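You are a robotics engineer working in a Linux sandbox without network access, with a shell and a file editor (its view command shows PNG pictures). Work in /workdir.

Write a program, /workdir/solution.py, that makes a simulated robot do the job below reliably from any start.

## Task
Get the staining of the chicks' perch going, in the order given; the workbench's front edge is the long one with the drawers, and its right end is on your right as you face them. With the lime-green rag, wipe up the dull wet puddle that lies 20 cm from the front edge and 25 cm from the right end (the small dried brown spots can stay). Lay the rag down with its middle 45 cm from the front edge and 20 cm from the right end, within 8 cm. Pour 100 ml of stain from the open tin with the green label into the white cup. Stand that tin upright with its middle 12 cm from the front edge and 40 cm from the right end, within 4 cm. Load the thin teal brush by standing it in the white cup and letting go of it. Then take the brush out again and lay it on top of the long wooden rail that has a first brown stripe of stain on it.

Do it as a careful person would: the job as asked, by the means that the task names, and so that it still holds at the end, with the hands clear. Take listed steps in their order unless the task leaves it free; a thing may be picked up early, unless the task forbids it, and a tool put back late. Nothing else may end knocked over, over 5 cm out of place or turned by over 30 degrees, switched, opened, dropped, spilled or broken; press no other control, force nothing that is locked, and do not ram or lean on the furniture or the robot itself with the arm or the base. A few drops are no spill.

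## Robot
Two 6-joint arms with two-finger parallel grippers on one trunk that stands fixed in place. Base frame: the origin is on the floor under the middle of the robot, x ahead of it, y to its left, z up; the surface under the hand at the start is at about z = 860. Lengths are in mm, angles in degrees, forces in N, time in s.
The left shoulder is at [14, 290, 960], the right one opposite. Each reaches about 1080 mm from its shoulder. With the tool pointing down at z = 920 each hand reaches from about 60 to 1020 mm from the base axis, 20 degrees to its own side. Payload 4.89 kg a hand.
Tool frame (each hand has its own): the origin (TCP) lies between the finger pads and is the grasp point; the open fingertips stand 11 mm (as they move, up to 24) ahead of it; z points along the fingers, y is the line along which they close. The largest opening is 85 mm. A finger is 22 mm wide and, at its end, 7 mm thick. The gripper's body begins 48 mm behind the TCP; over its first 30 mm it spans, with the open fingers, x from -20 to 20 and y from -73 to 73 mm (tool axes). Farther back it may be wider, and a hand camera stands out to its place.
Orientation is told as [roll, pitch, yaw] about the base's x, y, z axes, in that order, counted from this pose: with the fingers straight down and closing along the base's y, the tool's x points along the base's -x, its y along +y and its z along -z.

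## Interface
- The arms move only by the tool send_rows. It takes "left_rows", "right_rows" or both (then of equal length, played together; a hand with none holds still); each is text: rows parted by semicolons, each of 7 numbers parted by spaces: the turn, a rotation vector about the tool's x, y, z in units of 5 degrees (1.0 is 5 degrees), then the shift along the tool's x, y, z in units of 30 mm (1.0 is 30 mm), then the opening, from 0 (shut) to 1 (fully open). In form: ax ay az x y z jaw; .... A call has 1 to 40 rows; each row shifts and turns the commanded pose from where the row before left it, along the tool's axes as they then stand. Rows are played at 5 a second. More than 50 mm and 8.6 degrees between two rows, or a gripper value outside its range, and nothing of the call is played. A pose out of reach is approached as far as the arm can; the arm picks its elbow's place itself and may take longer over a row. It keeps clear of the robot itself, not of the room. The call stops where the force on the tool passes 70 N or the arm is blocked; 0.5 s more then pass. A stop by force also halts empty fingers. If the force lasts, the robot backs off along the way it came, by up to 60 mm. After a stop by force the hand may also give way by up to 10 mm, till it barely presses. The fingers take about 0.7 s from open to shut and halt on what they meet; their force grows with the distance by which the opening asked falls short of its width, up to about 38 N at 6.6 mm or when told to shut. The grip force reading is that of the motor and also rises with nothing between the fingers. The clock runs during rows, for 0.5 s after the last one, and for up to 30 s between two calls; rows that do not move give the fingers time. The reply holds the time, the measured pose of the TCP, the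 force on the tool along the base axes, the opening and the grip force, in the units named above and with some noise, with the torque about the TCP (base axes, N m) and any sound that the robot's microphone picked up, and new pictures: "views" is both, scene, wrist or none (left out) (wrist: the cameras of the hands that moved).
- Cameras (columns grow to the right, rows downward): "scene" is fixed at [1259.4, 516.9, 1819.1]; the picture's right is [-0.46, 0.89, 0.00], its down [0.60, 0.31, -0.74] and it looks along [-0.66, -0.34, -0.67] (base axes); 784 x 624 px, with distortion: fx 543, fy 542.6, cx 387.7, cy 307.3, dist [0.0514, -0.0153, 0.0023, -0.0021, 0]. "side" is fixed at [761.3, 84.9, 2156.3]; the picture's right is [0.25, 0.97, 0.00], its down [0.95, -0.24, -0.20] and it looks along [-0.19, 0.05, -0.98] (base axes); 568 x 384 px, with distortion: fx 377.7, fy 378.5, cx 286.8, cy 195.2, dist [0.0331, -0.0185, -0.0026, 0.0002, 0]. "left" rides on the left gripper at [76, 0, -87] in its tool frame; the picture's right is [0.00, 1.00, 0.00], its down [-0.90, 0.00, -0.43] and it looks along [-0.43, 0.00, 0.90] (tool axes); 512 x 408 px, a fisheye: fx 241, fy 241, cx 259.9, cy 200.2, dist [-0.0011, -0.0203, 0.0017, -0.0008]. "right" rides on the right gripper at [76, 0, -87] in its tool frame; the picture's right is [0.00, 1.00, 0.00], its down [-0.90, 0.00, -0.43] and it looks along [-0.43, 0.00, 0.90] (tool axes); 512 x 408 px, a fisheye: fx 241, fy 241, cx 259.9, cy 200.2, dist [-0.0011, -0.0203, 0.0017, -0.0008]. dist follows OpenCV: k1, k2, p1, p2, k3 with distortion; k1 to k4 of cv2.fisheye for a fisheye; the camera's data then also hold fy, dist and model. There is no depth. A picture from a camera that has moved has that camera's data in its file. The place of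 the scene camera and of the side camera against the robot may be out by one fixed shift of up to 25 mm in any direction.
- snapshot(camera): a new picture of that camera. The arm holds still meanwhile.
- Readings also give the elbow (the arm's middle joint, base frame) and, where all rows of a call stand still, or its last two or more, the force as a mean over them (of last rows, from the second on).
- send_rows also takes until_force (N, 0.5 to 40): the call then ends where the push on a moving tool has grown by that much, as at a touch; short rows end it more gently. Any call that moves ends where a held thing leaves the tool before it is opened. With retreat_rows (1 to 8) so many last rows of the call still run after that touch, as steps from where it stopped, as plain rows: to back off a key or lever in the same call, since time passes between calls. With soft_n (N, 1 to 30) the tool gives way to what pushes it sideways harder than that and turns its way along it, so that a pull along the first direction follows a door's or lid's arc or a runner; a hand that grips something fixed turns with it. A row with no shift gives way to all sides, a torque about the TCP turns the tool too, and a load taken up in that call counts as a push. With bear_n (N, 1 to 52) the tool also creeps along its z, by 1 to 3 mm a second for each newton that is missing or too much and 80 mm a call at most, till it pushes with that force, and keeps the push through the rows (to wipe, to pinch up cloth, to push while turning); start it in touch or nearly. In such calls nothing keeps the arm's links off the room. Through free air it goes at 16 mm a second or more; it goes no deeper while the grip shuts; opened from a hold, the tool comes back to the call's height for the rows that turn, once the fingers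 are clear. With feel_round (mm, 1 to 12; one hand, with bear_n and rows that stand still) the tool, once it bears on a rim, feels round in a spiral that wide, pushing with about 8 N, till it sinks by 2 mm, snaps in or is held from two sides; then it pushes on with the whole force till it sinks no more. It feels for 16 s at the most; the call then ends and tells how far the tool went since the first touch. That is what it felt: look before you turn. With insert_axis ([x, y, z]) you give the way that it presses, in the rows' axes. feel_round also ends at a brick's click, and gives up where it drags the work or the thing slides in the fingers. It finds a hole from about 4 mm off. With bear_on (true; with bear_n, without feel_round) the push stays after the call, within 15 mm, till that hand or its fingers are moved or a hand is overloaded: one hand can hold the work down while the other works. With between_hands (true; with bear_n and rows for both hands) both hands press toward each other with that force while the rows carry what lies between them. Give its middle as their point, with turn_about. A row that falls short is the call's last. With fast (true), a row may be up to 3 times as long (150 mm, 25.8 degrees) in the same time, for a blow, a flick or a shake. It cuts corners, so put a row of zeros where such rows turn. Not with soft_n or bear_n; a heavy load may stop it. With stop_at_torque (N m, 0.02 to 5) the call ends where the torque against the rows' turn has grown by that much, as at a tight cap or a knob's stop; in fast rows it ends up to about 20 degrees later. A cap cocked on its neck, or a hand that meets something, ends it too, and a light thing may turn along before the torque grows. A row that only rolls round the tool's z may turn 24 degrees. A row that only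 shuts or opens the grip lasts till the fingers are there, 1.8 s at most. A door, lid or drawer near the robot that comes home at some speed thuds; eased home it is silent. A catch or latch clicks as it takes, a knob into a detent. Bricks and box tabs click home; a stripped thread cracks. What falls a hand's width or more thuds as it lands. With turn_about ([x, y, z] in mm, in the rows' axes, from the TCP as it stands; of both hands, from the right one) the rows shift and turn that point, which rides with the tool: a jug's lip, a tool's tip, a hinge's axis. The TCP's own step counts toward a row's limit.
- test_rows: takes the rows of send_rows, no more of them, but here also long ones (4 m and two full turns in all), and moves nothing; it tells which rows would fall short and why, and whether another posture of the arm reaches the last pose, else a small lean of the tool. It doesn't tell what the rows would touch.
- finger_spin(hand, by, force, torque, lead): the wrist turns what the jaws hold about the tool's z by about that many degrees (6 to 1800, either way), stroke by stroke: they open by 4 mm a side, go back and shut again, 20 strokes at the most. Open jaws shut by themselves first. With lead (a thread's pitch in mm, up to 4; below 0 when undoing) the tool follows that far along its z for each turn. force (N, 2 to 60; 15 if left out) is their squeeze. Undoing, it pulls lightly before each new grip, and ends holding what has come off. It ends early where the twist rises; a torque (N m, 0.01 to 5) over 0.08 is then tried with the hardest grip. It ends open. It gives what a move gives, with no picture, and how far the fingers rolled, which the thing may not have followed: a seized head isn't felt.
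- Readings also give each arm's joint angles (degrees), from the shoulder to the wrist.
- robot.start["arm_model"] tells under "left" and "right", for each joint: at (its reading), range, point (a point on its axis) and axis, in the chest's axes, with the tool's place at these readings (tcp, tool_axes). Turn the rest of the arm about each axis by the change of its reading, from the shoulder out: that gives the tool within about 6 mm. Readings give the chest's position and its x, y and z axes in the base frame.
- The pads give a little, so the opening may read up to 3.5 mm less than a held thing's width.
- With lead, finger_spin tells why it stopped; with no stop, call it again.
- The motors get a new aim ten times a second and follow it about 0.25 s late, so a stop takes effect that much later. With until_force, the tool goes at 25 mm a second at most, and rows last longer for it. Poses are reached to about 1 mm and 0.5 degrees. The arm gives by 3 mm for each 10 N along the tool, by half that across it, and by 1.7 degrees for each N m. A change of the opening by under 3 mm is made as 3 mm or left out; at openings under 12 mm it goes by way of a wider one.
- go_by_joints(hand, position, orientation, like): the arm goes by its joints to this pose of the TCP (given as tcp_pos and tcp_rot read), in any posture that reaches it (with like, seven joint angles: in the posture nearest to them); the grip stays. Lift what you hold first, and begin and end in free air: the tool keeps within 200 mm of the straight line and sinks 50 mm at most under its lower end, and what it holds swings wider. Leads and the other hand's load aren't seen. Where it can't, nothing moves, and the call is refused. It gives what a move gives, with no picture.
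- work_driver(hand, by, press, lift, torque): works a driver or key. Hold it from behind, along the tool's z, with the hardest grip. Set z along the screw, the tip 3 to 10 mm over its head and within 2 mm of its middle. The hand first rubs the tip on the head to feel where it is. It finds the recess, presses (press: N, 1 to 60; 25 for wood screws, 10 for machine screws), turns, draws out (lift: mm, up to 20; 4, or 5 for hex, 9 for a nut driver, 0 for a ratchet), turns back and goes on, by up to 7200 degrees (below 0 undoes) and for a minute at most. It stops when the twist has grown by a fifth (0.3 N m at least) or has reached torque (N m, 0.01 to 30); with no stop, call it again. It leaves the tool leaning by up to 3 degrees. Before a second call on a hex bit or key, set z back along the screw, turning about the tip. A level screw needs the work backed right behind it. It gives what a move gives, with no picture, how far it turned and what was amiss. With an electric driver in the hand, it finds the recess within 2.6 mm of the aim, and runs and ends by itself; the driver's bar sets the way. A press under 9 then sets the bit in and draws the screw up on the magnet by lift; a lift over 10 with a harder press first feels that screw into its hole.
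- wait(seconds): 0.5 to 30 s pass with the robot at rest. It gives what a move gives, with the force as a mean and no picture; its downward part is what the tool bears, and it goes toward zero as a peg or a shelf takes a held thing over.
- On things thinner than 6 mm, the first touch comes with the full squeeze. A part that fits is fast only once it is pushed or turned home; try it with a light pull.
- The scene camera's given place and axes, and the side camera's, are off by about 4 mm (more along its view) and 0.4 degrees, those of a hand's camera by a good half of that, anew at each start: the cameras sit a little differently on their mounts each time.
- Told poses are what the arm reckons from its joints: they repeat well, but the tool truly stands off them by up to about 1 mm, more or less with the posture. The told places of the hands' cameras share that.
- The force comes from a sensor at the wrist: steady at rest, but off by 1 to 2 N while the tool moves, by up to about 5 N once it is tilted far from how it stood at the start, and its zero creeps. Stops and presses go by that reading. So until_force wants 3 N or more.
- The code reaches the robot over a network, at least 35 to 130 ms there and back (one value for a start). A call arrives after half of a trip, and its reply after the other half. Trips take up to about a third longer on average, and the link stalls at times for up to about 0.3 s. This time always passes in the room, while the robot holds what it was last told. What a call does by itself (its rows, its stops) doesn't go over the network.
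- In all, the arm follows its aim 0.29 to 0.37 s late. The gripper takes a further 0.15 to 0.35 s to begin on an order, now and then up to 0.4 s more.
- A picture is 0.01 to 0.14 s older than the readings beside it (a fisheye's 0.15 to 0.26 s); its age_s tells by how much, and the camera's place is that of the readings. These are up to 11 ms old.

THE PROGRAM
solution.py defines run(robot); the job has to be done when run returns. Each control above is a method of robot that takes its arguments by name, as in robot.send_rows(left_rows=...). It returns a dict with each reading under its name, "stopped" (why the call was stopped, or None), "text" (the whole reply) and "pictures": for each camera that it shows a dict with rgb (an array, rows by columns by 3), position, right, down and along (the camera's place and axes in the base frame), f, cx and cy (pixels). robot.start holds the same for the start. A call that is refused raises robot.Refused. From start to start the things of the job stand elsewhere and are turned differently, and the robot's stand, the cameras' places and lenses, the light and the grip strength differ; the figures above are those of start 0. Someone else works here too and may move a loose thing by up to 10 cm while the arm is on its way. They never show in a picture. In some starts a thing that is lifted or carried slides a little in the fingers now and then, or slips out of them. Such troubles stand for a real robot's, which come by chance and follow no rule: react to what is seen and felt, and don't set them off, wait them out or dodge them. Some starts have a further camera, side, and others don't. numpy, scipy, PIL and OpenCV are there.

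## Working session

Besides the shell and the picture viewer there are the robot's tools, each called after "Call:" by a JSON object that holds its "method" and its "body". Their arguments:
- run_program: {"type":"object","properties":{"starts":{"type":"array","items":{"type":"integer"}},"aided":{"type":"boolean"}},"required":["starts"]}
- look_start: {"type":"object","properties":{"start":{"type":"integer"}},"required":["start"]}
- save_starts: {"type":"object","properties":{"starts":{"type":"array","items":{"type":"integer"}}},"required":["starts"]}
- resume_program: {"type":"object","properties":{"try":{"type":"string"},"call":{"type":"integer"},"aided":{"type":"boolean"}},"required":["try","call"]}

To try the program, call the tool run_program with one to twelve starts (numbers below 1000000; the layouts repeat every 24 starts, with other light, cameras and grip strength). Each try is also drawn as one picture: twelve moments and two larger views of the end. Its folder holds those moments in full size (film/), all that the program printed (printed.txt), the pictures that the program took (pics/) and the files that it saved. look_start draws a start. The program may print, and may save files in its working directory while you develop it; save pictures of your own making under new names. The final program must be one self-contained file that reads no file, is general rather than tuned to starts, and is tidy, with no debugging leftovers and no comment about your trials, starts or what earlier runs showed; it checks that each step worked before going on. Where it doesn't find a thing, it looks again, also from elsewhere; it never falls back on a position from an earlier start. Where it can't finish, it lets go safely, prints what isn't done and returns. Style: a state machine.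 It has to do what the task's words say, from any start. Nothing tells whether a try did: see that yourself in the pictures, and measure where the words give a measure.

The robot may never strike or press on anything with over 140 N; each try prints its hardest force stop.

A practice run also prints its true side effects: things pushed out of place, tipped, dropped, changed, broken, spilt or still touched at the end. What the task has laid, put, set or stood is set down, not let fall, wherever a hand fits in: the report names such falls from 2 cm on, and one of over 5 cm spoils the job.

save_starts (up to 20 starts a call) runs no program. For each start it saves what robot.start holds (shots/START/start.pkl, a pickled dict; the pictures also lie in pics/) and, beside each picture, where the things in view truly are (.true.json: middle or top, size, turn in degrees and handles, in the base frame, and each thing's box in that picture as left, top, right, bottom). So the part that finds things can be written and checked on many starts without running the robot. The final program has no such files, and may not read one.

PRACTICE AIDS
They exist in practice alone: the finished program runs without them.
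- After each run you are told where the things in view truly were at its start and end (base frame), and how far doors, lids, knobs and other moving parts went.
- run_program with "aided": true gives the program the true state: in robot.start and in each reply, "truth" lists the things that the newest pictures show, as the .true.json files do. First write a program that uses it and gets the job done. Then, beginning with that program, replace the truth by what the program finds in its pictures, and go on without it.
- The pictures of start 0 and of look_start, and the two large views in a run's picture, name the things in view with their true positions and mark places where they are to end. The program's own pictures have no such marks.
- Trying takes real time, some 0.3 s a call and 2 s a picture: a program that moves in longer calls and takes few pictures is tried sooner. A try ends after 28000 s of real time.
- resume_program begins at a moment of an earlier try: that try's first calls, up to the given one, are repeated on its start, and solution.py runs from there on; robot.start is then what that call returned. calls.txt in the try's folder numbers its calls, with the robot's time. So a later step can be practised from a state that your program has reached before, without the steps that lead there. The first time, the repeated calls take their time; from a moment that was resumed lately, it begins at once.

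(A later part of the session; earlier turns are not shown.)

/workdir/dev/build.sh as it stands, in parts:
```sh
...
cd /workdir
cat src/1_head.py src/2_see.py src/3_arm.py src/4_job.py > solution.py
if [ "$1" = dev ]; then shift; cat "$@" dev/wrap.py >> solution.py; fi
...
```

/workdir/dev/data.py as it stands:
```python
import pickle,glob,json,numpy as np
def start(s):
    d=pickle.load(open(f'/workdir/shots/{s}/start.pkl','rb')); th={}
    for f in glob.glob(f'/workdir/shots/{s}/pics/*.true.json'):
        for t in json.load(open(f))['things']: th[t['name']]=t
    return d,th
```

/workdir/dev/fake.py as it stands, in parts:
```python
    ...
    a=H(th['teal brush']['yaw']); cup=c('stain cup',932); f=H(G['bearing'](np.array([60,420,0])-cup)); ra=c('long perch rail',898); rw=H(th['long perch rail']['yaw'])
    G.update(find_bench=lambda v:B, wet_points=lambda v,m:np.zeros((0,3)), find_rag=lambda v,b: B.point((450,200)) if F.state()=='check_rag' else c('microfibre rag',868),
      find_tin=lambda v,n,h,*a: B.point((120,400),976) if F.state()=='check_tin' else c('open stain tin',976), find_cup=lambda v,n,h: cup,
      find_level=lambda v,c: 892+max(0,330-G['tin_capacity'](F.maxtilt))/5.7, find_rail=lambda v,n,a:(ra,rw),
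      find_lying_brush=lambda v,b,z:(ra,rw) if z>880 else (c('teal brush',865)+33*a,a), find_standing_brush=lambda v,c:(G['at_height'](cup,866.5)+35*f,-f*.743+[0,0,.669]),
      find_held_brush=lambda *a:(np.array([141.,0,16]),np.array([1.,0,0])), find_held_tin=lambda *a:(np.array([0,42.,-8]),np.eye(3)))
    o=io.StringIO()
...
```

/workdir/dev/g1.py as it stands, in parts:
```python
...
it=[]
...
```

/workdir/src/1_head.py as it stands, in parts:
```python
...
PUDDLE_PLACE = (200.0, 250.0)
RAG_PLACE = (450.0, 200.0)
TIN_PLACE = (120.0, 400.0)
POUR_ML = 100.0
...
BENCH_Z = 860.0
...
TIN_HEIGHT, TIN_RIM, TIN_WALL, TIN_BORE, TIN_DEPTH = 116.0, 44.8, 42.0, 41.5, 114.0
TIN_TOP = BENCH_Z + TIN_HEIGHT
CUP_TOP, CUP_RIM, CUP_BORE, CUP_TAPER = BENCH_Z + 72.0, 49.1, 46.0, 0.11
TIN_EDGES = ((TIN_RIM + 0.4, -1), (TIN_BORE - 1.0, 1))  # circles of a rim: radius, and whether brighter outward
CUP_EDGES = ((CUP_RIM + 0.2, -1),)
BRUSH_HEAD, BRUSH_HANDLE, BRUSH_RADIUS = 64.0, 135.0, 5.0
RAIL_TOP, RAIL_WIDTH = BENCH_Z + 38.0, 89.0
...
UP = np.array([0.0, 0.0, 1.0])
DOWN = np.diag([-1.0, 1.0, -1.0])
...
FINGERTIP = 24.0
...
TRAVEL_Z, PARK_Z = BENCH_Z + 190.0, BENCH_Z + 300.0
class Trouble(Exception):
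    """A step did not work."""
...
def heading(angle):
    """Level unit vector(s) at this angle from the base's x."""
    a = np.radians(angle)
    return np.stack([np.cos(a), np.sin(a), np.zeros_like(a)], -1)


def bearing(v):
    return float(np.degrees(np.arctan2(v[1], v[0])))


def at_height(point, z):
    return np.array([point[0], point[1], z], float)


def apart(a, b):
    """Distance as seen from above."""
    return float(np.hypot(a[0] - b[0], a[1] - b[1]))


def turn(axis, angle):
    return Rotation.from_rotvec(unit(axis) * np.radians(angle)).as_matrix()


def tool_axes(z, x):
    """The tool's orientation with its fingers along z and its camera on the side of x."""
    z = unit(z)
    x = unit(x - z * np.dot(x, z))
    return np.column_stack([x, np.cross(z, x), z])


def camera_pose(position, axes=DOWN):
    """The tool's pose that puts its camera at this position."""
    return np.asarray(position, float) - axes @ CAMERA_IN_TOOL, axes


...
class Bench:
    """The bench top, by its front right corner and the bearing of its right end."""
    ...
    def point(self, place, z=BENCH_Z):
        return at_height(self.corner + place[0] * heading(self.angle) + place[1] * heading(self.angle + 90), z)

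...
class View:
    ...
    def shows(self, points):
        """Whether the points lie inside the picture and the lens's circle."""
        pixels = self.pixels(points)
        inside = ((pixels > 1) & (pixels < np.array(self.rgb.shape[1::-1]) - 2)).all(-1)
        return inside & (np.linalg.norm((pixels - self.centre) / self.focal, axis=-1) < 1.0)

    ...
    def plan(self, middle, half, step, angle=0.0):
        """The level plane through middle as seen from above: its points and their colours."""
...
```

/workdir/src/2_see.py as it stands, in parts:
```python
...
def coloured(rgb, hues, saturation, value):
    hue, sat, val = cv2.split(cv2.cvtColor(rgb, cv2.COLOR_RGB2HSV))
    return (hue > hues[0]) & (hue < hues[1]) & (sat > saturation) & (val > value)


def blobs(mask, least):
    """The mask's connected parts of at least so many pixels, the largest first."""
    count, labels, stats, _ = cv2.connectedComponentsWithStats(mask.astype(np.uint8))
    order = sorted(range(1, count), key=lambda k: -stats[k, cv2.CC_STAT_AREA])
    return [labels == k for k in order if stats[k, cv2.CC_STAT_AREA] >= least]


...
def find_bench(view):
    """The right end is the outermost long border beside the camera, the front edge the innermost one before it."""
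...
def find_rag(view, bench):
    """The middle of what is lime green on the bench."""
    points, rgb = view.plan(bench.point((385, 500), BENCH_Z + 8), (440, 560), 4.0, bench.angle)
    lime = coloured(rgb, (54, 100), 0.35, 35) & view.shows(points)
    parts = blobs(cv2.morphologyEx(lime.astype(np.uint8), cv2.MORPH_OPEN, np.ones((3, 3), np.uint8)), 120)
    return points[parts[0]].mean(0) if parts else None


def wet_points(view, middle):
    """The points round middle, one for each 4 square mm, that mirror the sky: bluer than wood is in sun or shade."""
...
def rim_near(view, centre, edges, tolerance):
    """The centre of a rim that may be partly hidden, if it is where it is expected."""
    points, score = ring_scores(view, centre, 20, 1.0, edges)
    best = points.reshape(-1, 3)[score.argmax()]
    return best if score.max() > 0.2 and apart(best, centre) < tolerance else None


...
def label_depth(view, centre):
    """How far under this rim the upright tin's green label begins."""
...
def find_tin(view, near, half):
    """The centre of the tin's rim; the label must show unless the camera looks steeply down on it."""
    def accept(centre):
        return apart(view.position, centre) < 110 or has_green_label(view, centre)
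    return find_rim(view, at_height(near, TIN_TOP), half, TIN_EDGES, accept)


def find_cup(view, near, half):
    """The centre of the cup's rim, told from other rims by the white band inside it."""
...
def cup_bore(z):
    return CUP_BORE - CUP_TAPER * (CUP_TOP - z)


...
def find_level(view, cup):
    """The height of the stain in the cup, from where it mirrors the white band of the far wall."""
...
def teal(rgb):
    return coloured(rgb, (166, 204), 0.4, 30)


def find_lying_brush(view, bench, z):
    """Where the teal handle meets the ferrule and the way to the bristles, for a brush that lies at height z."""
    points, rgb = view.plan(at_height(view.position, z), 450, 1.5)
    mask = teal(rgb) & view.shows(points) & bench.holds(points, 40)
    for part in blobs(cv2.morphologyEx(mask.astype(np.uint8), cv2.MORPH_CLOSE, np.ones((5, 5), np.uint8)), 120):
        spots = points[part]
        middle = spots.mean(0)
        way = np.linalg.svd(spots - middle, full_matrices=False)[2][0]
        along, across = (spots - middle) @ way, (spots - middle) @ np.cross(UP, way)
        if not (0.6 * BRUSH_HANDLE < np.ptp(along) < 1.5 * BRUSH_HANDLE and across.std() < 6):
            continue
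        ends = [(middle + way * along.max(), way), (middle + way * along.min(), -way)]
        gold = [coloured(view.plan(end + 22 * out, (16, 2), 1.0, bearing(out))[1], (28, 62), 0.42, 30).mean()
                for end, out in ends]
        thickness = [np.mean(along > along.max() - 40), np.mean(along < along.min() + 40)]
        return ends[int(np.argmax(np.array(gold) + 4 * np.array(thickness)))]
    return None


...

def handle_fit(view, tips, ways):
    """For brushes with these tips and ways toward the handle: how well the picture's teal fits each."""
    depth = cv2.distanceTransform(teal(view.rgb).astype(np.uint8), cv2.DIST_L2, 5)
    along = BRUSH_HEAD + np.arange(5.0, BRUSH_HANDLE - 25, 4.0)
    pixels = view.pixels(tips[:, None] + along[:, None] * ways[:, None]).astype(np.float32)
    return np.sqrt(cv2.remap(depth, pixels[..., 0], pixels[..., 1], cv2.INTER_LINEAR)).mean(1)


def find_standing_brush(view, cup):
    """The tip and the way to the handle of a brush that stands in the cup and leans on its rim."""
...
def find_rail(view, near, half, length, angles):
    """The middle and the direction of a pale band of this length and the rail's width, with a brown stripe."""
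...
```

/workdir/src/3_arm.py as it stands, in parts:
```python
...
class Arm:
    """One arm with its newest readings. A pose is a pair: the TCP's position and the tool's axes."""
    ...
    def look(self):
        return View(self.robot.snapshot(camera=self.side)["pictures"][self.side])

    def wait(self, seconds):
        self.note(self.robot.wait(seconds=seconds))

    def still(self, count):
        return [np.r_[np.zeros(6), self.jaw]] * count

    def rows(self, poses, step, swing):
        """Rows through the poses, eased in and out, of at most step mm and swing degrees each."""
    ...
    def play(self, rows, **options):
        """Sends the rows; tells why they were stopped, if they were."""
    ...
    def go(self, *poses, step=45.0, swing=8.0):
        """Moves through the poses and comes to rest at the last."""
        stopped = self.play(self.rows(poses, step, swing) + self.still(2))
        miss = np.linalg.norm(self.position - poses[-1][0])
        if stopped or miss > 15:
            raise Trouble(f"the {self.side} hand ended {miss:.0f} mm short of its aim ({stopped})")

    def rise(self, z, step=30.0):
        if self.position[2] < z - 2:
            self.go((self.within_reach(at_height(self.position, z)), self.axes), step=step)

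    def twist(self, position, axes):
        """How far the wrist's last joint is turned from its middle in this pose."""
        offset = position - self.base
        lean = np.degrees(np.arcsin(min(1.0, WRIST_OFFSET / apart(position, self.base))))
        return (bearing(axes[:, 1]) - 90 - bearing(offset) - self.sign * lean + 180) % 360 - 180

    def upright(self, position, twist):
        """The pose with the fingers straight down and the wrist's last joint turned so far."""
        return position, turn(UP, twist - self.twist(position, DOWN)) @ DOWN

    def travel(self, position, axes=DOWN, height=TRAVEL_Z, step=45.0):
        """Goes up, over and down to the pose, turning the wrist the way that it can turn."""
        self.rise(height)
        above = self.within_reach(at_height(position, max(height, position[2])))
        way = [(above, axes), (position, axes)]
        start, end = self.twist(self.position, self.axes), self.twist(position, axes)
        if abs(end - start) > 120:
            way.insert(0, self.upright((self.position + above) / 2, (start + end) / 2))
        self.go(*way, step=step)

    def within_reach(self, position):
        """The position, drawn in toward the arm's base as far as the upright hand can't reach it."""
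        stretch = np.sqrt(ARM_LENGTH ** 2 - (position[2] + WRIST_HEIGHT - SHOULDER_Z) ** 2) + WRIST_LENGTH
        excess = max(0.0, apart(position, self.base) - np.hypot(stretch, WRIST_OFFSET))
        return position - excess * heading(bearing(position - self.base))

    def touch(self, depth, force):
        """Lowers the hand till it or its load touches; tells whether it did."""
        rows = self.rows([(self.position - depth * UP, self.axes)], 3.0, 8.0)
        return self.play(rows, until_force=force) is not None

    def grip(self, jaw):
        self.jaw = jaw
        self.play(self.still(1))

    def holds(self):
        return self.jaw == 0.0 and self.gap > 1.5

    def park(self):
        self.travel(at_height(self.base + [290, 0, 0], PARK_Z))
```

```bash
cd /workdir && python - <<'E'
s=open('src/2_see.py').read()
a=s.index('def find_lying_brush'); b=s.index('def handle_fit')
s=s[:a]+'''def find_lying_brush(view, bench):
    """Where the teal handle meets the ferrule, and the way to the bristles. A handle that looks too long lies high."""
    points, rgb = view.plan(at_height(view.position, BENCH_Z + BRUSH_RADIUS), 450, 1.5)
    mask = teal(rgb) & view.shows(points) & bench.holds(points, 40)
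    for part in blobs(cv2.morphologyEx(mask.astype(np.uint8), cv2.MORPH_CLOSE, np.ones((5, 5), np.uint8)), 120):
        spots = points[part]
        middle = spots.mean(0)
        way = np.linalg.svd(spots - middle, full_matrices=False)[2][0]
        along, across = (spots - middle) @ way, (spots - middle) @ np.cross(UP, way)
        scale = np.ptp(along) / BRUSH_HANDLE
        if not 0.6 < scale < 1.7 or across.std() > 6:
            continue
        ends = [(middle + way * along.max(), way), (middle + way * along.min(), -way)]
        gold = [coloured(view.plan(end + 22 * out, (16, 2), 1.0, bearing(out))[1], (28, 62), 0.42, 30).mean()
                for end, out in ends]
        thickness = [np.mean(along > along.max() - 40), np.mean(along < along.min() + 40)]
        ferrule, way = ends[int(np.argmax(np.array(gold) + 4 * np.array(thickness)))]
        return view.position + (ferrule - view.position) / (scale if scale > 1.07 else 1.0), way
    return None


def held_brush_tip(view, depth):
    """How far the tip of the held brush stands out from the TCP, in a picture of the hand's load."""
    along = np.arange(20.0, 115.0)
    _, rgb = view.plan(np.array([-along.mean(), 0.0, -depth]), (np.ptp(along) / 2, 6), 1.0, 180.0)
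    handle = teal(rgb).sum(1) >= 4
    end = np.argmax(np.cumsum(handle - 0.5))
    return along[end] + BRUSH_HEAD if end > 10 and handle[end] else None


'''+s[b:]
open('src/2_see.py','w').write(s)

s=open('src/3_arm.py').read()
s=s.replace('''    def wait(self''','''    def look_at_load(self):
        """A picture that is placed as if the hand pointed straight down with its TCP at the origin."""
        view, spin = self.look(), DOWN @ self.axes.T
        view.position, view.axes = spin @ (view.position - self.position), view.axes @ spin.T
        return view

    def wait(self''')
s=s.replace('''        if stopped or miss > 15:
            raise Trouble(f"the {self.side} hand ended {miss:.0f} mm short of its aim ({stopped})")
''','''        if stopped or miss > 15:
            raise Trouble(stopped or f"the {self.side} hand ended {miss:.0f} mm short of its aim")
''')
s=s.replace('''        """Goes up, over and down to the pose, turning the wrist the way that it can turn."""
        self.rise(height)
''','''        """Goes up, over and down to the pose, turning the wrist the way that it can turn; a small step is made directly."""
        if apart(self.position, position) < 20 and Rotation.from_matrix(self.axes.T @ axes).magnitude() < 0.3:
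            return self.go((position, axes), step=step)
        self.rise(height)
''')
s=s.replace('''        self.go(*way, step=step)
''','''        return self.go(*way, step=step)
''')
open('src/3_arm.py','w').write(s)
E
cat > src/4_job.py <<'E'
# ---------------------------------------------------------------- poses for the work

TIN_WAY = heading(60.0)  # from the tin's middle to where its wall is pinched; it pours the other way
TIN_AXES = tool_axes(-UP, np.cross(TIN_WAY, UP))
TIN_BITE = 8.0  # from the rim down to the TCP
TIN_CARRY = CUP_TOP + 28 + TIN_HEIGHT  # the rim's height on the way
CARRY_TILT, LIP_BACK = 20.0, 16.0
BRUSH_HOLD = 140.0  # from the brush's tip to where it is gripped


def tin_pose(place, rim_z, bite=TIN_BITE):
    """The pose that holds the tin upright at this place with its rim at this height."""
    return at_height(place, rim_z - bite) + TIN_WALL * TIN_WAY, TIN_AXES


def pour_pose(cup, tilt, bite):
    """The pose that holds the tilted tin's lip over the cup and its wall clear of the cup and the rail."""
    angle = np.radians(tilt)
    over_rim = (CUP_RIM - LIP_BACK) / np.tan(angle) + 13 / np.sin(angle)
    lip = at_height(cup, max(CUP_TOP + over_rim, RAIL_TOP + 12 + TIN_HEIGHT * np.cos(angle))) + LIP_BACK * TIN_WAY
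    axes = turn(np.cross(TIN_WAY, UP), tilt) @ TIN_AXES
    return lip - axes @ [0.0, 2 * TIN_WALL, -bite], axes


def tin_capacity(tilt):
    """How many ml the tin can hold at this tilt."""
    across = np.linspace(-TIN_BORE, TIN_BORE, 201)
    depth = np.maximum(0.0, TIN_DEPTH - (across + TIN_BORE) * np.tan(np.radians(tilt)))
    return np.sum(2 * np.sqrt(TIN_BORE ** 2 - across ** 2) * depth) * (across[1] - across[0]) / 1000


def next_tilt(tilt, dose):
    """The tilt at which the tin holds so many ml less than at this one."""
    keep = tin_capacity(tilt) - dose
    if keep < tin_capacity(85.0):
        raise Trouble("the tin is empty")
    return brentq(lambda angle: tin_capacity(angle) - keep, tilt, 85.0)


def watch_pose(cup):
    """The left hand's pose beside the cup from which its camera sees the stain's level."""
    out = heading(143.0)
    axes = tool_axes(turn(np.cross(UP, out), 20) @ -UP, np.cross(UP, out))
    return camera_pose(at_height(cup, BENCH_Z + 189) + 132 * out, axes)


def brush_pose(tip, way, slope, tip_in_tool):
    """The pose that holds the brush with its tip here, pointing this level way and so many degrees down."""
    axes = turn(np.cross(UP, way), slope) @ tool_axes(-UP, way)
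    return tip - axes @ tip_in_tool, axes


def backed_off(pose, distance):
    position, axes = pose
    return position - distance * axes[:, 2], axes


# ---------------------------------------------------------------- the job

WIPE, LAY_RAG, POUR, STAND_TIN, LOAD, LAY_BRUSH = STEPS = (
    "wipe up the puddle", "lay the rag down", "pour the stain", "stand the tin", "load the brush",
    "lay the brush on the rail")
TRIES = 5


class Job:
    """A state machine: each state is a method that does one thing, checks it and returns the next state."""

    def __init__(self, robot):
        self.robot = robot
        self.left, self.right = Arm(robot, "left"), Arm(robot, "right")
        self.done = set()
        self.bench = self.puddle = self.tin = self.cup = self.rail = None
        self.first_level = self.first_label = None
        self.bite = TIN_BITE
        self.tip_in_tool = np.array([BRUSH_HOLD, 0.0, 0.0])
        self.watching = self.brush_at_cup = False
        self.rest = {}

    def work(self):
        state, failures = "survey", Counter()
        while state != "end":
            try:
                state = getattr(self, state)()
            except (Trouble, self.robot.Refused) as trouble:
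                print(f"{state}: {trouble}")
                failures[state] += 1
                self.attempt(self.back_off)
                state = self.resume() if failures[state] < TRIES else "end"
        for arm in (self.right, self.left):
            self.attempt(self.put_down, arm)
        for arm in (self.right, self.left):
            self.attempt(arm.park)
        missing = [step for step in STEPS if step not in self.done]
        print("Not done: " + ", ".join(missing) if missing else "The job is done.")

    def resume(self):
        """The state that goes on from what is done and what the hands hold."""
        if self.puddle is None:
            return "survey"
        if LAY_RAG not in self.done:
            if not self.right.holds():
                return "take_rag"
            return "lay_rag" if WIPE in self.done else "wipe"
        if POUR not in self.done and not self.watching:
            return "watch_cup"
        if STAND_TIN not in self.done:
            if not self.right.holds():
                return "take_tin"
            return "stand_tin" if POUR in self.done else "pour"
        if self.rail is None:
            return "seek_rail"
        if LAY_BRUSH not in self.done:
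            if not self.left.holds():
                return "retake_brush" if self.brush_at_cup else "take_brush"
            return "lay_brush" if LOAD in self.done else "stand_brush"
        return "review"

    # ---- helpers of the states

    def attempt(self, action, *arguments):
        try:
            action(*arguments)
        except (Trouble, self.robot.Refused) as trouble:
            print(f"{action.__name__}: {trouble}")

    def back_off(self):
        self.right.rise(TRAVEL_Z, step=15)
        if not self.watching:
            self.left.rise(TRAVEL_Z + 40, step=15)

    def put_down(self, arm):
        """Sets what the hand holds on its resting place and lets go."""
        if arm.holds():
            position, axes = self.rest[arm]
            arm.travel(position + 25 * UP, axes, height=TIN_CARRY + 15, step=15)
            arm.touch(28, 4)
            arm.grip(0.4)

    def search(self, arm, name, find):
        """Looks over the arm's side of the bench from one place after another till the thing is found."""
        for back, left, height in ((150, 0, 350), (300, -130, 400), (60, 130, 400), (380, 60, 330), (100, -150, 280)):
            place = self.bench.point((back, left + (800 if arm is self.left else 280)), BENCH_Z + height)
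            arm.travel(arm.within_reach(place))
            found = find(arm.look())
            if found is not None:
                return found
        raise Trouble(f"the {name} is not to be seen")

    @staticmethod
    def close_in(arm, name, place, pose_for, find, tolerance):
        """Goes to the pose for the thing's place and follows the thing till it is seen where it was expected."""
        for _ in range(5):
            arm.travel(*pose_for(place))
            seen = find(arm.look(), place)
            if seen is None:
                raise Trouble(f"the {name} is not where it was")
            if np.linalg.norm(np.subtract(seen, place)[..., :2]) < tolerance:
                return seen
            place = seen
        raise Trouble(f"the {name} does not stay in one place")

    @staticmethod
    def check_hold(arm, name):
        if not arm.holds():
            raise Trouble(f"the {name} is not between the fingers")

    # ---- the puddle and the rag

    def survey(self):
        """Finds the bench's front right corner, on which two looks from different places must agree."""
        self.left.park()
        seen = []
        for place in ((376, -420, 1213), (330, -490, 1280), (420, -340, 1280), (300, -400, 1150), (460, -520, 1300)):
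            self.right.travel(np.array(place, float))
            bench = find_bench(self.right.look())
            if bench is None:
                continue
            for other in seen:
                if apart(bench.corner, other.corner) < 20:
                    self.bench = Bench((bench.corner + other.corner) / 2, (bench.angle + other.angle) / 2)
                    self.puddle = self.bench.point(PUDDLE_PLACE)
                    self.sees_wet()
                    return "take_rag"
            seen.append(bench)
        raise Trouble("the bench's corner is not to be seen")

    def sees_wet(self):
        """Whether more than a few drops lie at the puddle's place; if so, the wiping is aimed at them."""
        middle = self.bench.point(PUDDLE_PLACE)
        self.right.travel(*camera_pose(middle + [70, 0, 280], turn([0, 1, 0], 15) @ DOWN))
        wet = wet_points(self.right.look(), middle)
        if len(wet) > 30:
            self.puddle = wet.mean(0)
        return len(wet) > 30

    def over_rag(self, rag):
        return self.right.within_reach(at_height(rag, TRAVEL_Z + 15) - [74, 0, 0]), DOWN

    def take_rag(self):
        arm = self.right
        arm.jaw = 1.0
        rag = self.search(arm, "rag", lambda view: find_rag(view, self.bench))
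        rag = self.close_in(arm, "rag", rag, self.over_rag, lambda view, _: find_rag(view, self.bench), 30)
        arm.jaw = 0.7
        arm.go((arm.within_reach(at_height(rag, BENCH_Z + 70)), DOWN))
        arm.touch(60, 5)
        seen = find_rag(arm.look(), self.bench)
        if seen is None or apart(seen, rag) > 60:
            raise Trouble("the rag has moved")
        open_rows, arm.jaw = arm.still(3), 0.0
        arm.play(open_rows + arm.still(7), bear_n=8)
        self.rest[arm] = arm.position + 10 * UP, DOWN
        arm.rise(BENCH_Z + 60, step=15)
        self.check_hold(arm, "rag")
        return self.resume()

    def lower_rag(self, place):
        arm = self.right
        arm.travel(at_height(place, BENCH_Z + 60), height=BENCH_Z + 230, step=30)
        arm.touch(45, 5)
        self.check_hold(arm, "rag")

    def wipe(self):
        arm = self.right
        self.lower_rag(self.puddle)
        lanes = ((-48, 10), (48, 10), (40, 30), (-40, 30), (-48, -10), (48, -10), (40, -30), (-40, -30), (-55, 0), (0, 0))
        way = [(at_height(self.puddle + [x, y, 0], arm.position[2]), DOWN) for x, y in lanes]
        stopped = arm.play(arm.rows(way, 18, 8), bear_n=6)
        if stopped:
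            raise Trouble(stopped)
        self.check_hold(arm, "rag")
        self.done.add(WIPE)
        return "lay_rag"

    def lay_rag(self):
        self.lower_rag(self.bench.point(RAG_PLACE))
        self.right.grip(0.7)
        self.right.rise(TRAVEL_Z + 30)
        return "check_rag"

    def check_rag(self):
        self.right.jaw = 1.0
        if self.sees_wet():
            self.done.discard(WIPE)
            raise Trouble("some of the puddle is left")
        goal = self.bench.point(RAG_PLACE)
        self.right.travel(*self.over_rag(goal))
        rag = find_rag(self.right.look(), self.bench)
        if rag is None or apart(rag, goal) > 55:
            raise Trouble("the rag does not lie at its place")
        self.done.add(LAY_RAG)
        return self.resume()

    # ---- the tin and the cup

    def seek_cup(self):
        middle = self.bench.point((250, 600))
        return self.search(self.left, "cup", lambda view: find_cup(view, middle, 300))

    def watch_cup(self):
        """Sets the left hand's camera beside the cup and reads the level before the pour."""
        if self.right.holds():
            self.right.go(tin_pose(self.tin, TIN_CARRY, self.bite), step=15, swing=2.5)
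        self.left.jaw = 0.0
        self.cup = self.close_in(self.left, "cup", self.seek_cup(), watch_pose,
                                 lambda view, cup: find_cup(view, cup, 110), 15)
        if self.first_level is None:
            self.first_level = self.read_level()
        self.watching = True
        return self.resume()

    def read_level(self):
        for _ in range(3):
            view = self.left.look()
            if rim_near(view, self.cup, CUP_EDGES, 6) is None:
                break
            level = find_level(view, self.cup)
            if level is not None:
                return level
            self.left.wait(1.0)
        self.watching = False
        raise Trouble("the cup has moved, or its level is not to be seen")

    def poured(self):
        level = self.read_level()
        return np.pi * cup_bore((level + self.first_level) / 2) ** 2 * (level - self.first_level) / 1000

    def seek_tin(self):
        middle = self.bench.point((280, 450))
        return self.search(self.right, "tin", lambda view: find_tin(view, middle, 300))

    def take_tin(self):
        """Pinches the tin's wall, as the tin is too wide for the fingers."""
        arm = self.right
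        arm.jaw = 0.4
        self.tin = self.close_in(arm, "tin", self.seek_tin(), lambda place: tin_pose(place, TIN_TOP + 80),
                                 lambda view, place: find_tin(view, place, 110), 12)
        arm.go(tin_pose(self.tin, TIN_TOP + 40), step=20)
        if rim_near(arm.look(), self.tin, TIN_EDGES, 10) is None:
            raise Trouble("the tin has moved")
        if arm.touch(40, 6):
            raise Trouble("the fingers met the tin's rim")
        arm.grip(0.0)
        self.rest[arm], self.bite, self.first_label = (arm.position, TIN_AXES), TIN_BITE, self.tin_label()
        if not arm.holds() or self.first_label is None:
            arm.grip(0.4)
            raise Trouble("the fingers missed the tin's wall")
        arm.rise(arm.position[2] + 15, step=6)
        self.check_tin_hold()
        return self.resume()

    def tin_label(self):
        return label_depth(self.right.look_at_load(), np.array([0.0, TIN_WALL, TIN_BITE]))

    def check_tin_hold(self):
        """Notes how far the tin has slid down in the fingers."""
        self.check_hold(self.right, "tin")
        label = self.tin_label()
        if label is not None:
            slid = label - self.first_label
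            self.bite = TIN_BITE - (min(slid, 28.0) if slid > 4 else 0.0)

    def tilt_tin(self, start, end, swing):
        tilts = np.linspace(start, end, 2 + int(abs(end - start) / 3))
        self.right.go(*(pour_pose(self.cup, tilt, self.bite) for tilt in tilts), step=15, swing=swing)

    def pour(self):
        """Tilts the tin step by step, each time by most of what the cup still lacks."""
        arm = self.right
        arm.go(tin_pose(self.tin, TIN_CARRY, self.bite), step=15, swing=2.5)
        self.check_tin_hold()
        if self.bite < -8:
            self.put_down(arm)
            raise Trouble("the tin has slid too far in the fingers")
        arm.go(pour_pose(self.cup, CARRY_TILT, self.bite), step=15, swing=2.5)
        tilt, poured, gained = CARRY_TILT, self.poured(), 0.0
        try:
            while poured < POUR_ML - 2.5:
                self.check_tin_hold()
                still_running = 0.2 * max(gained, 0.0)
                before, tilt = tilt, next_tilt(tilt, np.clip(0.85 * (POUR_ML - poured - still_running), 2.0, 40.0))
                self.tilt_tin(before, tilt, 1.5)
                arm.wait(3.5 if poured > 3 else 2.0)
                gained = self.poured() - poured
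                poured += gained
            self.done.add(POUR)
        finally:
            self.tilt_tin(tilt, CARRY_TILT, 3.0)
        print(f"Poured {self.poured():.0f} ml.")
        return "stand_tin"

    def stand_tin(self):
        arm, goal = self.right, self.bench.point(TIN_PLACE)
        self.check_tin_hold()
        arm.rise(TIN_CARRY - self.bite, step=15)
        arm.go(tin_pose(goal, TIN_CARRY, self.bite), step=15, swing=2.5)
        self.check_tin_hold()
        arm.go(tin_pose(goal, TIN_TOP + 20, self.bite), step=15)
        if not arm.touch(40, 4):
            raise Trouble("the tin did not meet the bench")
        arm.grip(0.4)
        arm.go(tin_pose(goal, TIN_TOP + 80), step=20)
        return "check_tin"

    def check_tin(self):
        goal = self.bench.point(TIN_PLACE)
        tin = find_tin(self.right.look(), goal, 60)
        if tin is None or apart(tin, goal) > 22:
            raise Trouble("the tin does not stand at its place")
        self.done.add(STAND_TIN)
        self.watching = False
        self.right.park()
        return self.resume()

    # ---- the brush

    def seek_rail(self):
        near, angles = self.bench.point((330, 900)), np.arange(0.0, 180.0, 2.0)
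        self.rail = self.search(self.left, "rail", lambda view: find_rail(view, near, (480, 300), 720, angles))
        return self.resume()

    def over_brush(self, brush, height=125.0):
        """The pose over the brush's handle, the camera on the side of the bristles as far as the wrist turns."""
        ferrule, way = brush
        position = ferrule - (BRUSH_HOLD - BRUSH_HEAD) * way + height * UP
        return self.left.upright(position, np.clip(self.left.twist(position, tool_axes(-UP, way)), -172, 172))

    def take_brush(self):
        arm = self.left
        arm.jaw = 0.3
        brush = self.search(arm, "brush", lambda view: find_lying_brush(view, self.bench))
        brush = self.close_in(arm, "brush", brush, self.over_brush, lambda view, _: find_lying_brush(view, self.bench), 15)
        arm.go(self.over_brush(brush, 65))
        seen = find_lying_brush(arm.look(), self.bench)
        if seen is None or apart(seen[0], brush[0]) > 10:
            raise Trouble("the brush has moved")
        if arm.touch(60, 4):
            arm.go((arm.position + 1.2 * UP, arm.axes))
        arm.grip(0.0)
        self.rest[arm], self.tip_in_tool[2] = (arm.position, arm.axes), FINGERTIP - BRUSH_RADIUS
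        arm.rise(arm.position[2] + 25, step=10)
        self.check_brush_hold()
        return self.resume()

    def check_brush_hold(self):
        """Notes how far the brush's tip stands out from the fingers."""
        self.check_hold(self.left, "brush")
        tip = held_brush_tip(self.left.look_at_load(), self.tip_in_tool[2])
        if tip is None or tip < BRUSH_HOLD - 18:
            self.put_down(self.left)
            raise Trouble("the brush sits badly in the fingers")
        self.tip_in_tool[0] = tip

    def dip_pose(self, cup, ahead, z, slope):
        """The pose that holds the brush's tip so far from the cup's middle toward the arm's base."""
        way = heading(bearing(self.left.base - cup))
        return brush_pose(at_height(cup, z) + ahead * way, way, slope, self.tip_in_tool)

    def stand_brush(self):
        """Leads the tip to the foot of the near wall and the handle to just over the far rim, and lets go."""
        arm = self.left
        if self.cup is None:
            self.cup = self.seek_cup()
        self.brush_at_cup = True
        near, self.cup = self.cup, None
        self.cup = self.close_in(arm, "cup", near, lambda place: self.dip_pose(place, 60, CUP_TOP + 50, 20),
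                                 lambda view, place: find_cup(view, place, 110), 12)
        self.check_brush_hold()
        arm.go(self.dip_pose(self.cup, 5, CUP_TOP + 13, 47), step=20, swing=5)
        arm.go(self.dip_pose(self.cup, 32, BENCH_Z + 9, 45), step=10)
        if rim_near(arm.look(), self.cup, CUP_EDGES, 14) is None:
            raise Trouble("the cup has moved")
        arm.grip(0.4)
        arm.go(backed_off((arm.position, arm.axes), 60), step=15)
        return "retake_brush"

    def standing_brush(self, view):
        cup = find_cup(view, self.cup, 30)
        self.cup = self.cup if cup is None else cup
        return find_standing_brush(view, self.cup)

    def retake_brush(self):
        arm = self.left
        arm.jaw, self.brush_at_cup, self.tip_in_tool = 0.4, False, np.array([BRUSH_HOLD, 0.0, 12.0])
        if self.cup is None:
            self.cup = self.seek_cup()
        arm.travel(*backed_off(self.dip_pose(self.cup, 32, BENCH_Z + 9, 45), 67), height=TRAVEL_Z + 30)
        arm.wait(2.5)
        brush = self.standing_brush(arm.look())
        if brush is None:
            raise Trouble("the brush does not stand in the cup")
        self.done.add(LOAD)
        self.brush_at_cup = True

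        def grip_pose(standing):
            tip, upward = standing
            return brush_pose(tip, heading(bearing(-upward)), np.degrees(np.arcsin(upward[2])), self.tip_in_tool)

        brush = self.close_in(arm, "brush", brush, lambda standing: backed_off(grip_pose(standing), 55),
                              lambda view, _: self.standing_brush(view), 12)
        arm.go(grip_pose(brush), step=10)
        arm.grip(0.0)
        self.rest[arm] = arm.position, arm.axes
        self.check_hold(arm, "brush")
        way = heading(bearing(-brush[1]))
        arm.go(brush_pose(at_height(self.cup, CUP_TOP + 13) + 5 * way, way, 47, self.tip_in_tool), step=10)
        arm.wait(2.0)
        arm.go(brush_pose(at_height(self.cup, CUP_TOP + 100) + 5 * way, way, 0, self.tip_in_tool), step=20, swing=5)
        self.check_hold(arm, "brush")
        self.brush_at_cup = False
        return "lay_brush"

    def over_rail(self, rail, height=60.0):
        """The pose that holds the brush along the rail's middle, whichever way the wrist turns less."""
        middle, way = rail
        poses = [(middle - 42 * end + height * UP, tool_axes(-UP, end)) for end in (way, -way)]
        return min(poses, key=lambda pose: abs(self.left.twist(*pose)))

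    @staticmethod
    def rail_below(view, rail):
        """The rail, shifted sideways to where this close picture shows it."""
        middle, way = rail
        seen = find_rail(view, view.position, (60, 170), 100, bearing(way) + np.arange(-12.0, 12.1, 2.0))
        side = np.cross(UP, way)
        return seen and (middle + side * ((seen[0] - middle) @ side), way)

    def lay_brush(self):
        arm = self.left
        near, self.rail = self.rail, None
        self.rail = self.close_in(arm, "rail", near, self.over_rail, self.rail_below, 16)
        self.rest[arm] = self.over_rail(self.rail, FINGERTIP)
        arm.go(self.over_rail(self.rail, FINGERTIP + 14), step=10)
        if not arm.touch(24, 3):
            raise Trouble("the brush did not meet the rail")
        self.check_hold(arm, "brush")
        arm.grip(0.3)
        arm.go(self.over_rail(self.rail, 130), step=20)
        return "check_brush"

    def check_brush(self):
        brush = find_lying_brush(self.left.look(), self.bench)
        if brush is None:
            raise Trouble("the brush is not to be seen on the rail")
        (ferrule, way), (middle, along) = brush, self.rail
        aside = [abs(np.cross(ferrule + reach * way - middle, along)[2]) for reach in (BRUSH_HEAD, -BRUSH_HANDLE)]
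        if max(aside) > RAIL_WIDTH / 2 or ferrule[2] < BENCH_Z + 20:
            raise Trouble("the brush does not lie on the rail")
        self.done.add(LAY_BRUSH)
        self.left.park()
        return "review"

    def review(self):
        """Makes sure that the rag and the tin are still at their places."""
        self.right.jaw = 1.0
        rag = self.search(self.right, "rag", lambda view: find_rag(view, self.bench))
        if apart(rag, self.bench.point(RAG_PLACE)) > 75:
            self.done.discard(LAY_RAG)
            raise Trouble("the rag is no longer at its place")
        if apart(self.seek_tin(), self.bench.point(TIN_PLACE)) > 35:
            self.done.discard(STAND_TIN)
            raise Trouble("the tin is no longer at its place")
        return "end"


def run(robot):
    Job(robot).work()
E
python - <<'E'
s=open('/workdir/dev/fake.py').read()
s=s.replace("if F.state()=='check_rag'","if F.state() in('check_rag','review')").replace("if F.state()=='check_tin'","if F.state() in('check_tin','review')")
s=s.replace("find_rail=lambda v,n,a:(ra,rw)","find_rail=lambda *a:(ra,rw)").replace("find_lying_brush=lambda v,b,z:(ra,rw) if z>880 else","find_lying_brush=lambda v,b:(ra,rw) if F.state()=='check_brush' else")
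s=s.replace("find_held_brush=lambda *a:(np.array([141.,0,16]),np.array([1.,0,0])), find_held_tin=lambda *a:(np.array([0,42.,-8]),np.eye(3))","held_brush_tip=lambda *a:140., label_depth=lambda *a:15., rim_near=lambda v,c,*a:c")
open('/workdir/dev/fake.py','w').write(s)
E
python dev/fake.py 2>&1 | cut -c1-420 | awk 'NR==1 || !/done..\] \{\} \{\}/'
```

```text
0 t 228 calls 76 pics 52 ['Poured 98 ml.', 'The job is done.'] {} {}
```

```bash
cd /workdir && ls && ls runs | tail -30 && cat dev/build.sh && wc src/*.py && cat src/1_head.py
```

```text
dev
pics
runs
shots
solution.py
src
start0
v
003_start0
004_start0
005_start0
005_start14
005_start3
005_start8
007_start3
008_start0
008_start13
008_start22
008_start3
008_start7
008_start8
#!/bin/sh
# build.sh [dev]: solution.py from src, with the logging wrapper for "dev"
cd /workdir
cat src/1_head.py src/2_see.py src/3_arm.py src/4_job.py > solution.py
if [ "$1" = dev ]; then shift; cat "$@" dev/wrap.py >> solution.py; fi
python -c "import solution" && python -m pyflakes solution.py 2>/dev/null; rm -rf __pycache__
  149   699  5568 src/1_head.py
  245  1623 12542 src/2_see.py
  113   615  5615 src/3_arm.py
  527  2475 22801 src/4_job.py
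 1034  5412 46526 total
"""Get the staining of the perch going: wipe, lay the rag, pour, stand the tin, load the brush, lay it.

The right hand works the rag and the tin, the left hand watches the pour and works the brush.
Everything is found in the pictures of the two hand cameras. Lengths are in mm and angles in
degrees, in the robot's base frame unless a name says otherwise.
"""
from collections import Counter
from dataclasses import dataclass

import cv2
import numpy as np
from scipy.ndimage import gaussian_filter1d, maximum_filter
from scipy.optimize import brentq, least_squares
from scipy.spatial.transform import Rotation, Slerp

# The task: places are (from the front edge, from the right end).
PUDDLE_PLACE = (200.0, 250.0)
RAG_PLACE = (450.0, 200.0)
TIN_PLACE = (120.0, 400.0)
POUR_ML = 100.0

# The things.
BENCH_Z = 860.0
BENCH_SIZE = (770.0, 1600.0)
TIN_HEIGHT, TIN_RIM, TIN_WALL, TIN_BORE, TIN_DEPTH = 116.0, 44.8, 42.0, 41.5, 114.0
TIN_TOP = BENCH_Z + TIN_HEIGHT
CUP_TOP, CUP_RIM, CUP_BORE, CUP_TAPER = BENCH_Z + 72.0, 49.1, 46.0, 0.11
TIN_EDGES = ((TIN_RIM + 0.4, -1), (TIN_BORE - 1.0, 1))  # circles of a rim: radius, and whether brighter outward
CUP_EDGES = ((CUP_RIM + 0.2, -1),)
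BRUSH_HEAD, BRUSH_HANDLE, BRUSH_RADIUS = 64.0, 135.0, 5.0
RAIL_TOP, RAIL_WIDTH = BENCH_Z + 38.0, 89.0

# The robot.
UP = np.array([0.0, 0.0, 1.0])
DOWN = np.diag([-1.0, 1.0, -1.0])
CAMERA_IN_TOOL = np.array([76.0, 0.0, -87.0])
FINGERTIP = 24.0
SHOULDER_Z, ARM_LENGTH = 960.0, 790.0
WRIST_HEIGHT, WRIST_LENGTH, WRIST_OFFSET = 242.0, 100.0, 130.0
TRAVEL_Z, PARK_Z = BENCH_Z + 190.0, BENCH_Z + 300.0


class Trouble(Exception):
    """A step did not work."""


# ---------------------------------------------------------------- geometry

def unit(v):
    return np.asarray(v, float) / np.linalg.norm(v)


def heading(angle):
    """Level unit vector(s) at this angle from the base's x."""
    a = np.radians(angle)
    return np.stack([np.cos(a), np.sin(a), np.zeros_like(a)], -1)


def bearing(v):
    return float(np.degrees(np.arctan2(v[1], v[0])))


def at_height(point, z):
    return np.array([point[0], point[1], z], float)


def apart(a, b):
    """Distance as seen from above."""
    return float(np.hypot(a[0] - b[0], a[1] - b[1]))


def turn(axis, angle):
    return Rotation.from_rotvec(unit(axis) * np.radians(angle)).as_matrix()


def tool_axes(z, x):
    """The tool's orientation with its fingers along z and its camera on the side of x."""
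    z = unit(z)
    x = unit(x - z * np.dot(x, z))
    return np.column_stack([x, np.cross(z, x), z])


def camera_pose(position, axes=DOWN):
    """The tool's pose that puts its camera at this position."""
    return np.asarray(position, float) - axes @ CAMERA_IN_TOOL, axes


@dataclass
class Bench:
    """The bench top, by its front right corner and the bearing of its right end."""
    corner: np.ndarray
    angle: float

    def point(self, place, z=BENCH_Z):
        return at_height(self.corner + place[0] * heading(self.angle) + place[1] * heading(self.angle + 90), z)

    def holds(self, points, margin=0.0):
        offset = points - self.corner
        back, left = offset @ heading(self.angle), offset @ heading(self.angle + 90)
        return ((back > -margin) & (back < BENCH_SIZE[0] + margin)
                & (left > -margin) & (left < BENCH_SIZE[1] + margin))


class View:
    """A picture of a hand's fisheye camera."""

    def __init__(self, picture):
        self.rgb = np.asarray(picture["rgb"], np.float32)
        self.position = np.array(picture["position"], float)
        self.axes = np.array([picture["right"], picture["down"], picture["along"]], float)
        self.focal = np.array([picture["f"], picture.get("fy", picture["f"])])
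        self.centre = np.array([picture["cx"], picture["cy"]])
        self.lens = np.r_[np.array(picture["dist"], float)[3::-1], 1.0]

    def pixels(self, points):
        local = (points - self.position) @ self.axes.T
        side = np.hypot(local[..., 0], local[..., 1]) + 1e-9
        angle = np.arctan2(side, local[..., 2])
        scale = angle * np.polyval(self.lens, angle ** 2) / side
        return local[..., :2] * scale[..., None] * self.focal + self.centre

    def rays(self, pixels):
        flat = (np.asarray(pixels, float) - self.centre) / self.focal
        bent = np.hypot(flat[..., 0], flat[..., 1]) + 1e-9
        angle = bent
        for _ in range(8):
            angle = bent / np.polyval(self.lens, angle ** 2)
        side = flat * (np.sin(angle) / bent)[..., None]
        return np.concatenate([side, np.cos(angle)[..., None]], -1) @ self.axes

    def shows(self, points):
        """Whether the points lie inside the picture and the lens's circle."""
        pixels = self.pixels(points)
        inside = ((pixels > 1) & (pixels < np.array(self.rgb.shape[1::-1]) - 2)).all(-1)
        return inside & (np.linalg.norm((pixels - self.centre) / self.focal, axis=-1) < 1.0)

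    def colours(self, points):
        pixels = self.pixels(points).astype(np.float32).reshape(len(points), -1, 2)
        found = cv2.remap(self.rgb, pixels[..., 0], pixels[..., 1], cv2.INTER_LINEAR)
        return found.reshape(points.shape)

    def plan(self, middle, half, step, angle=0.0):
        """The level plane through middle as seen from above: its points and their colours."""
        half = np.broadcast_to(half, 2)
        first, second = (np.arange(-h, h + step / 2, step) for h in half)
        points = (middle + first[:, None, None] * heading(angle) + second[None, :, None] * heading(angle + 90))
        return points, self.colours(points)
```

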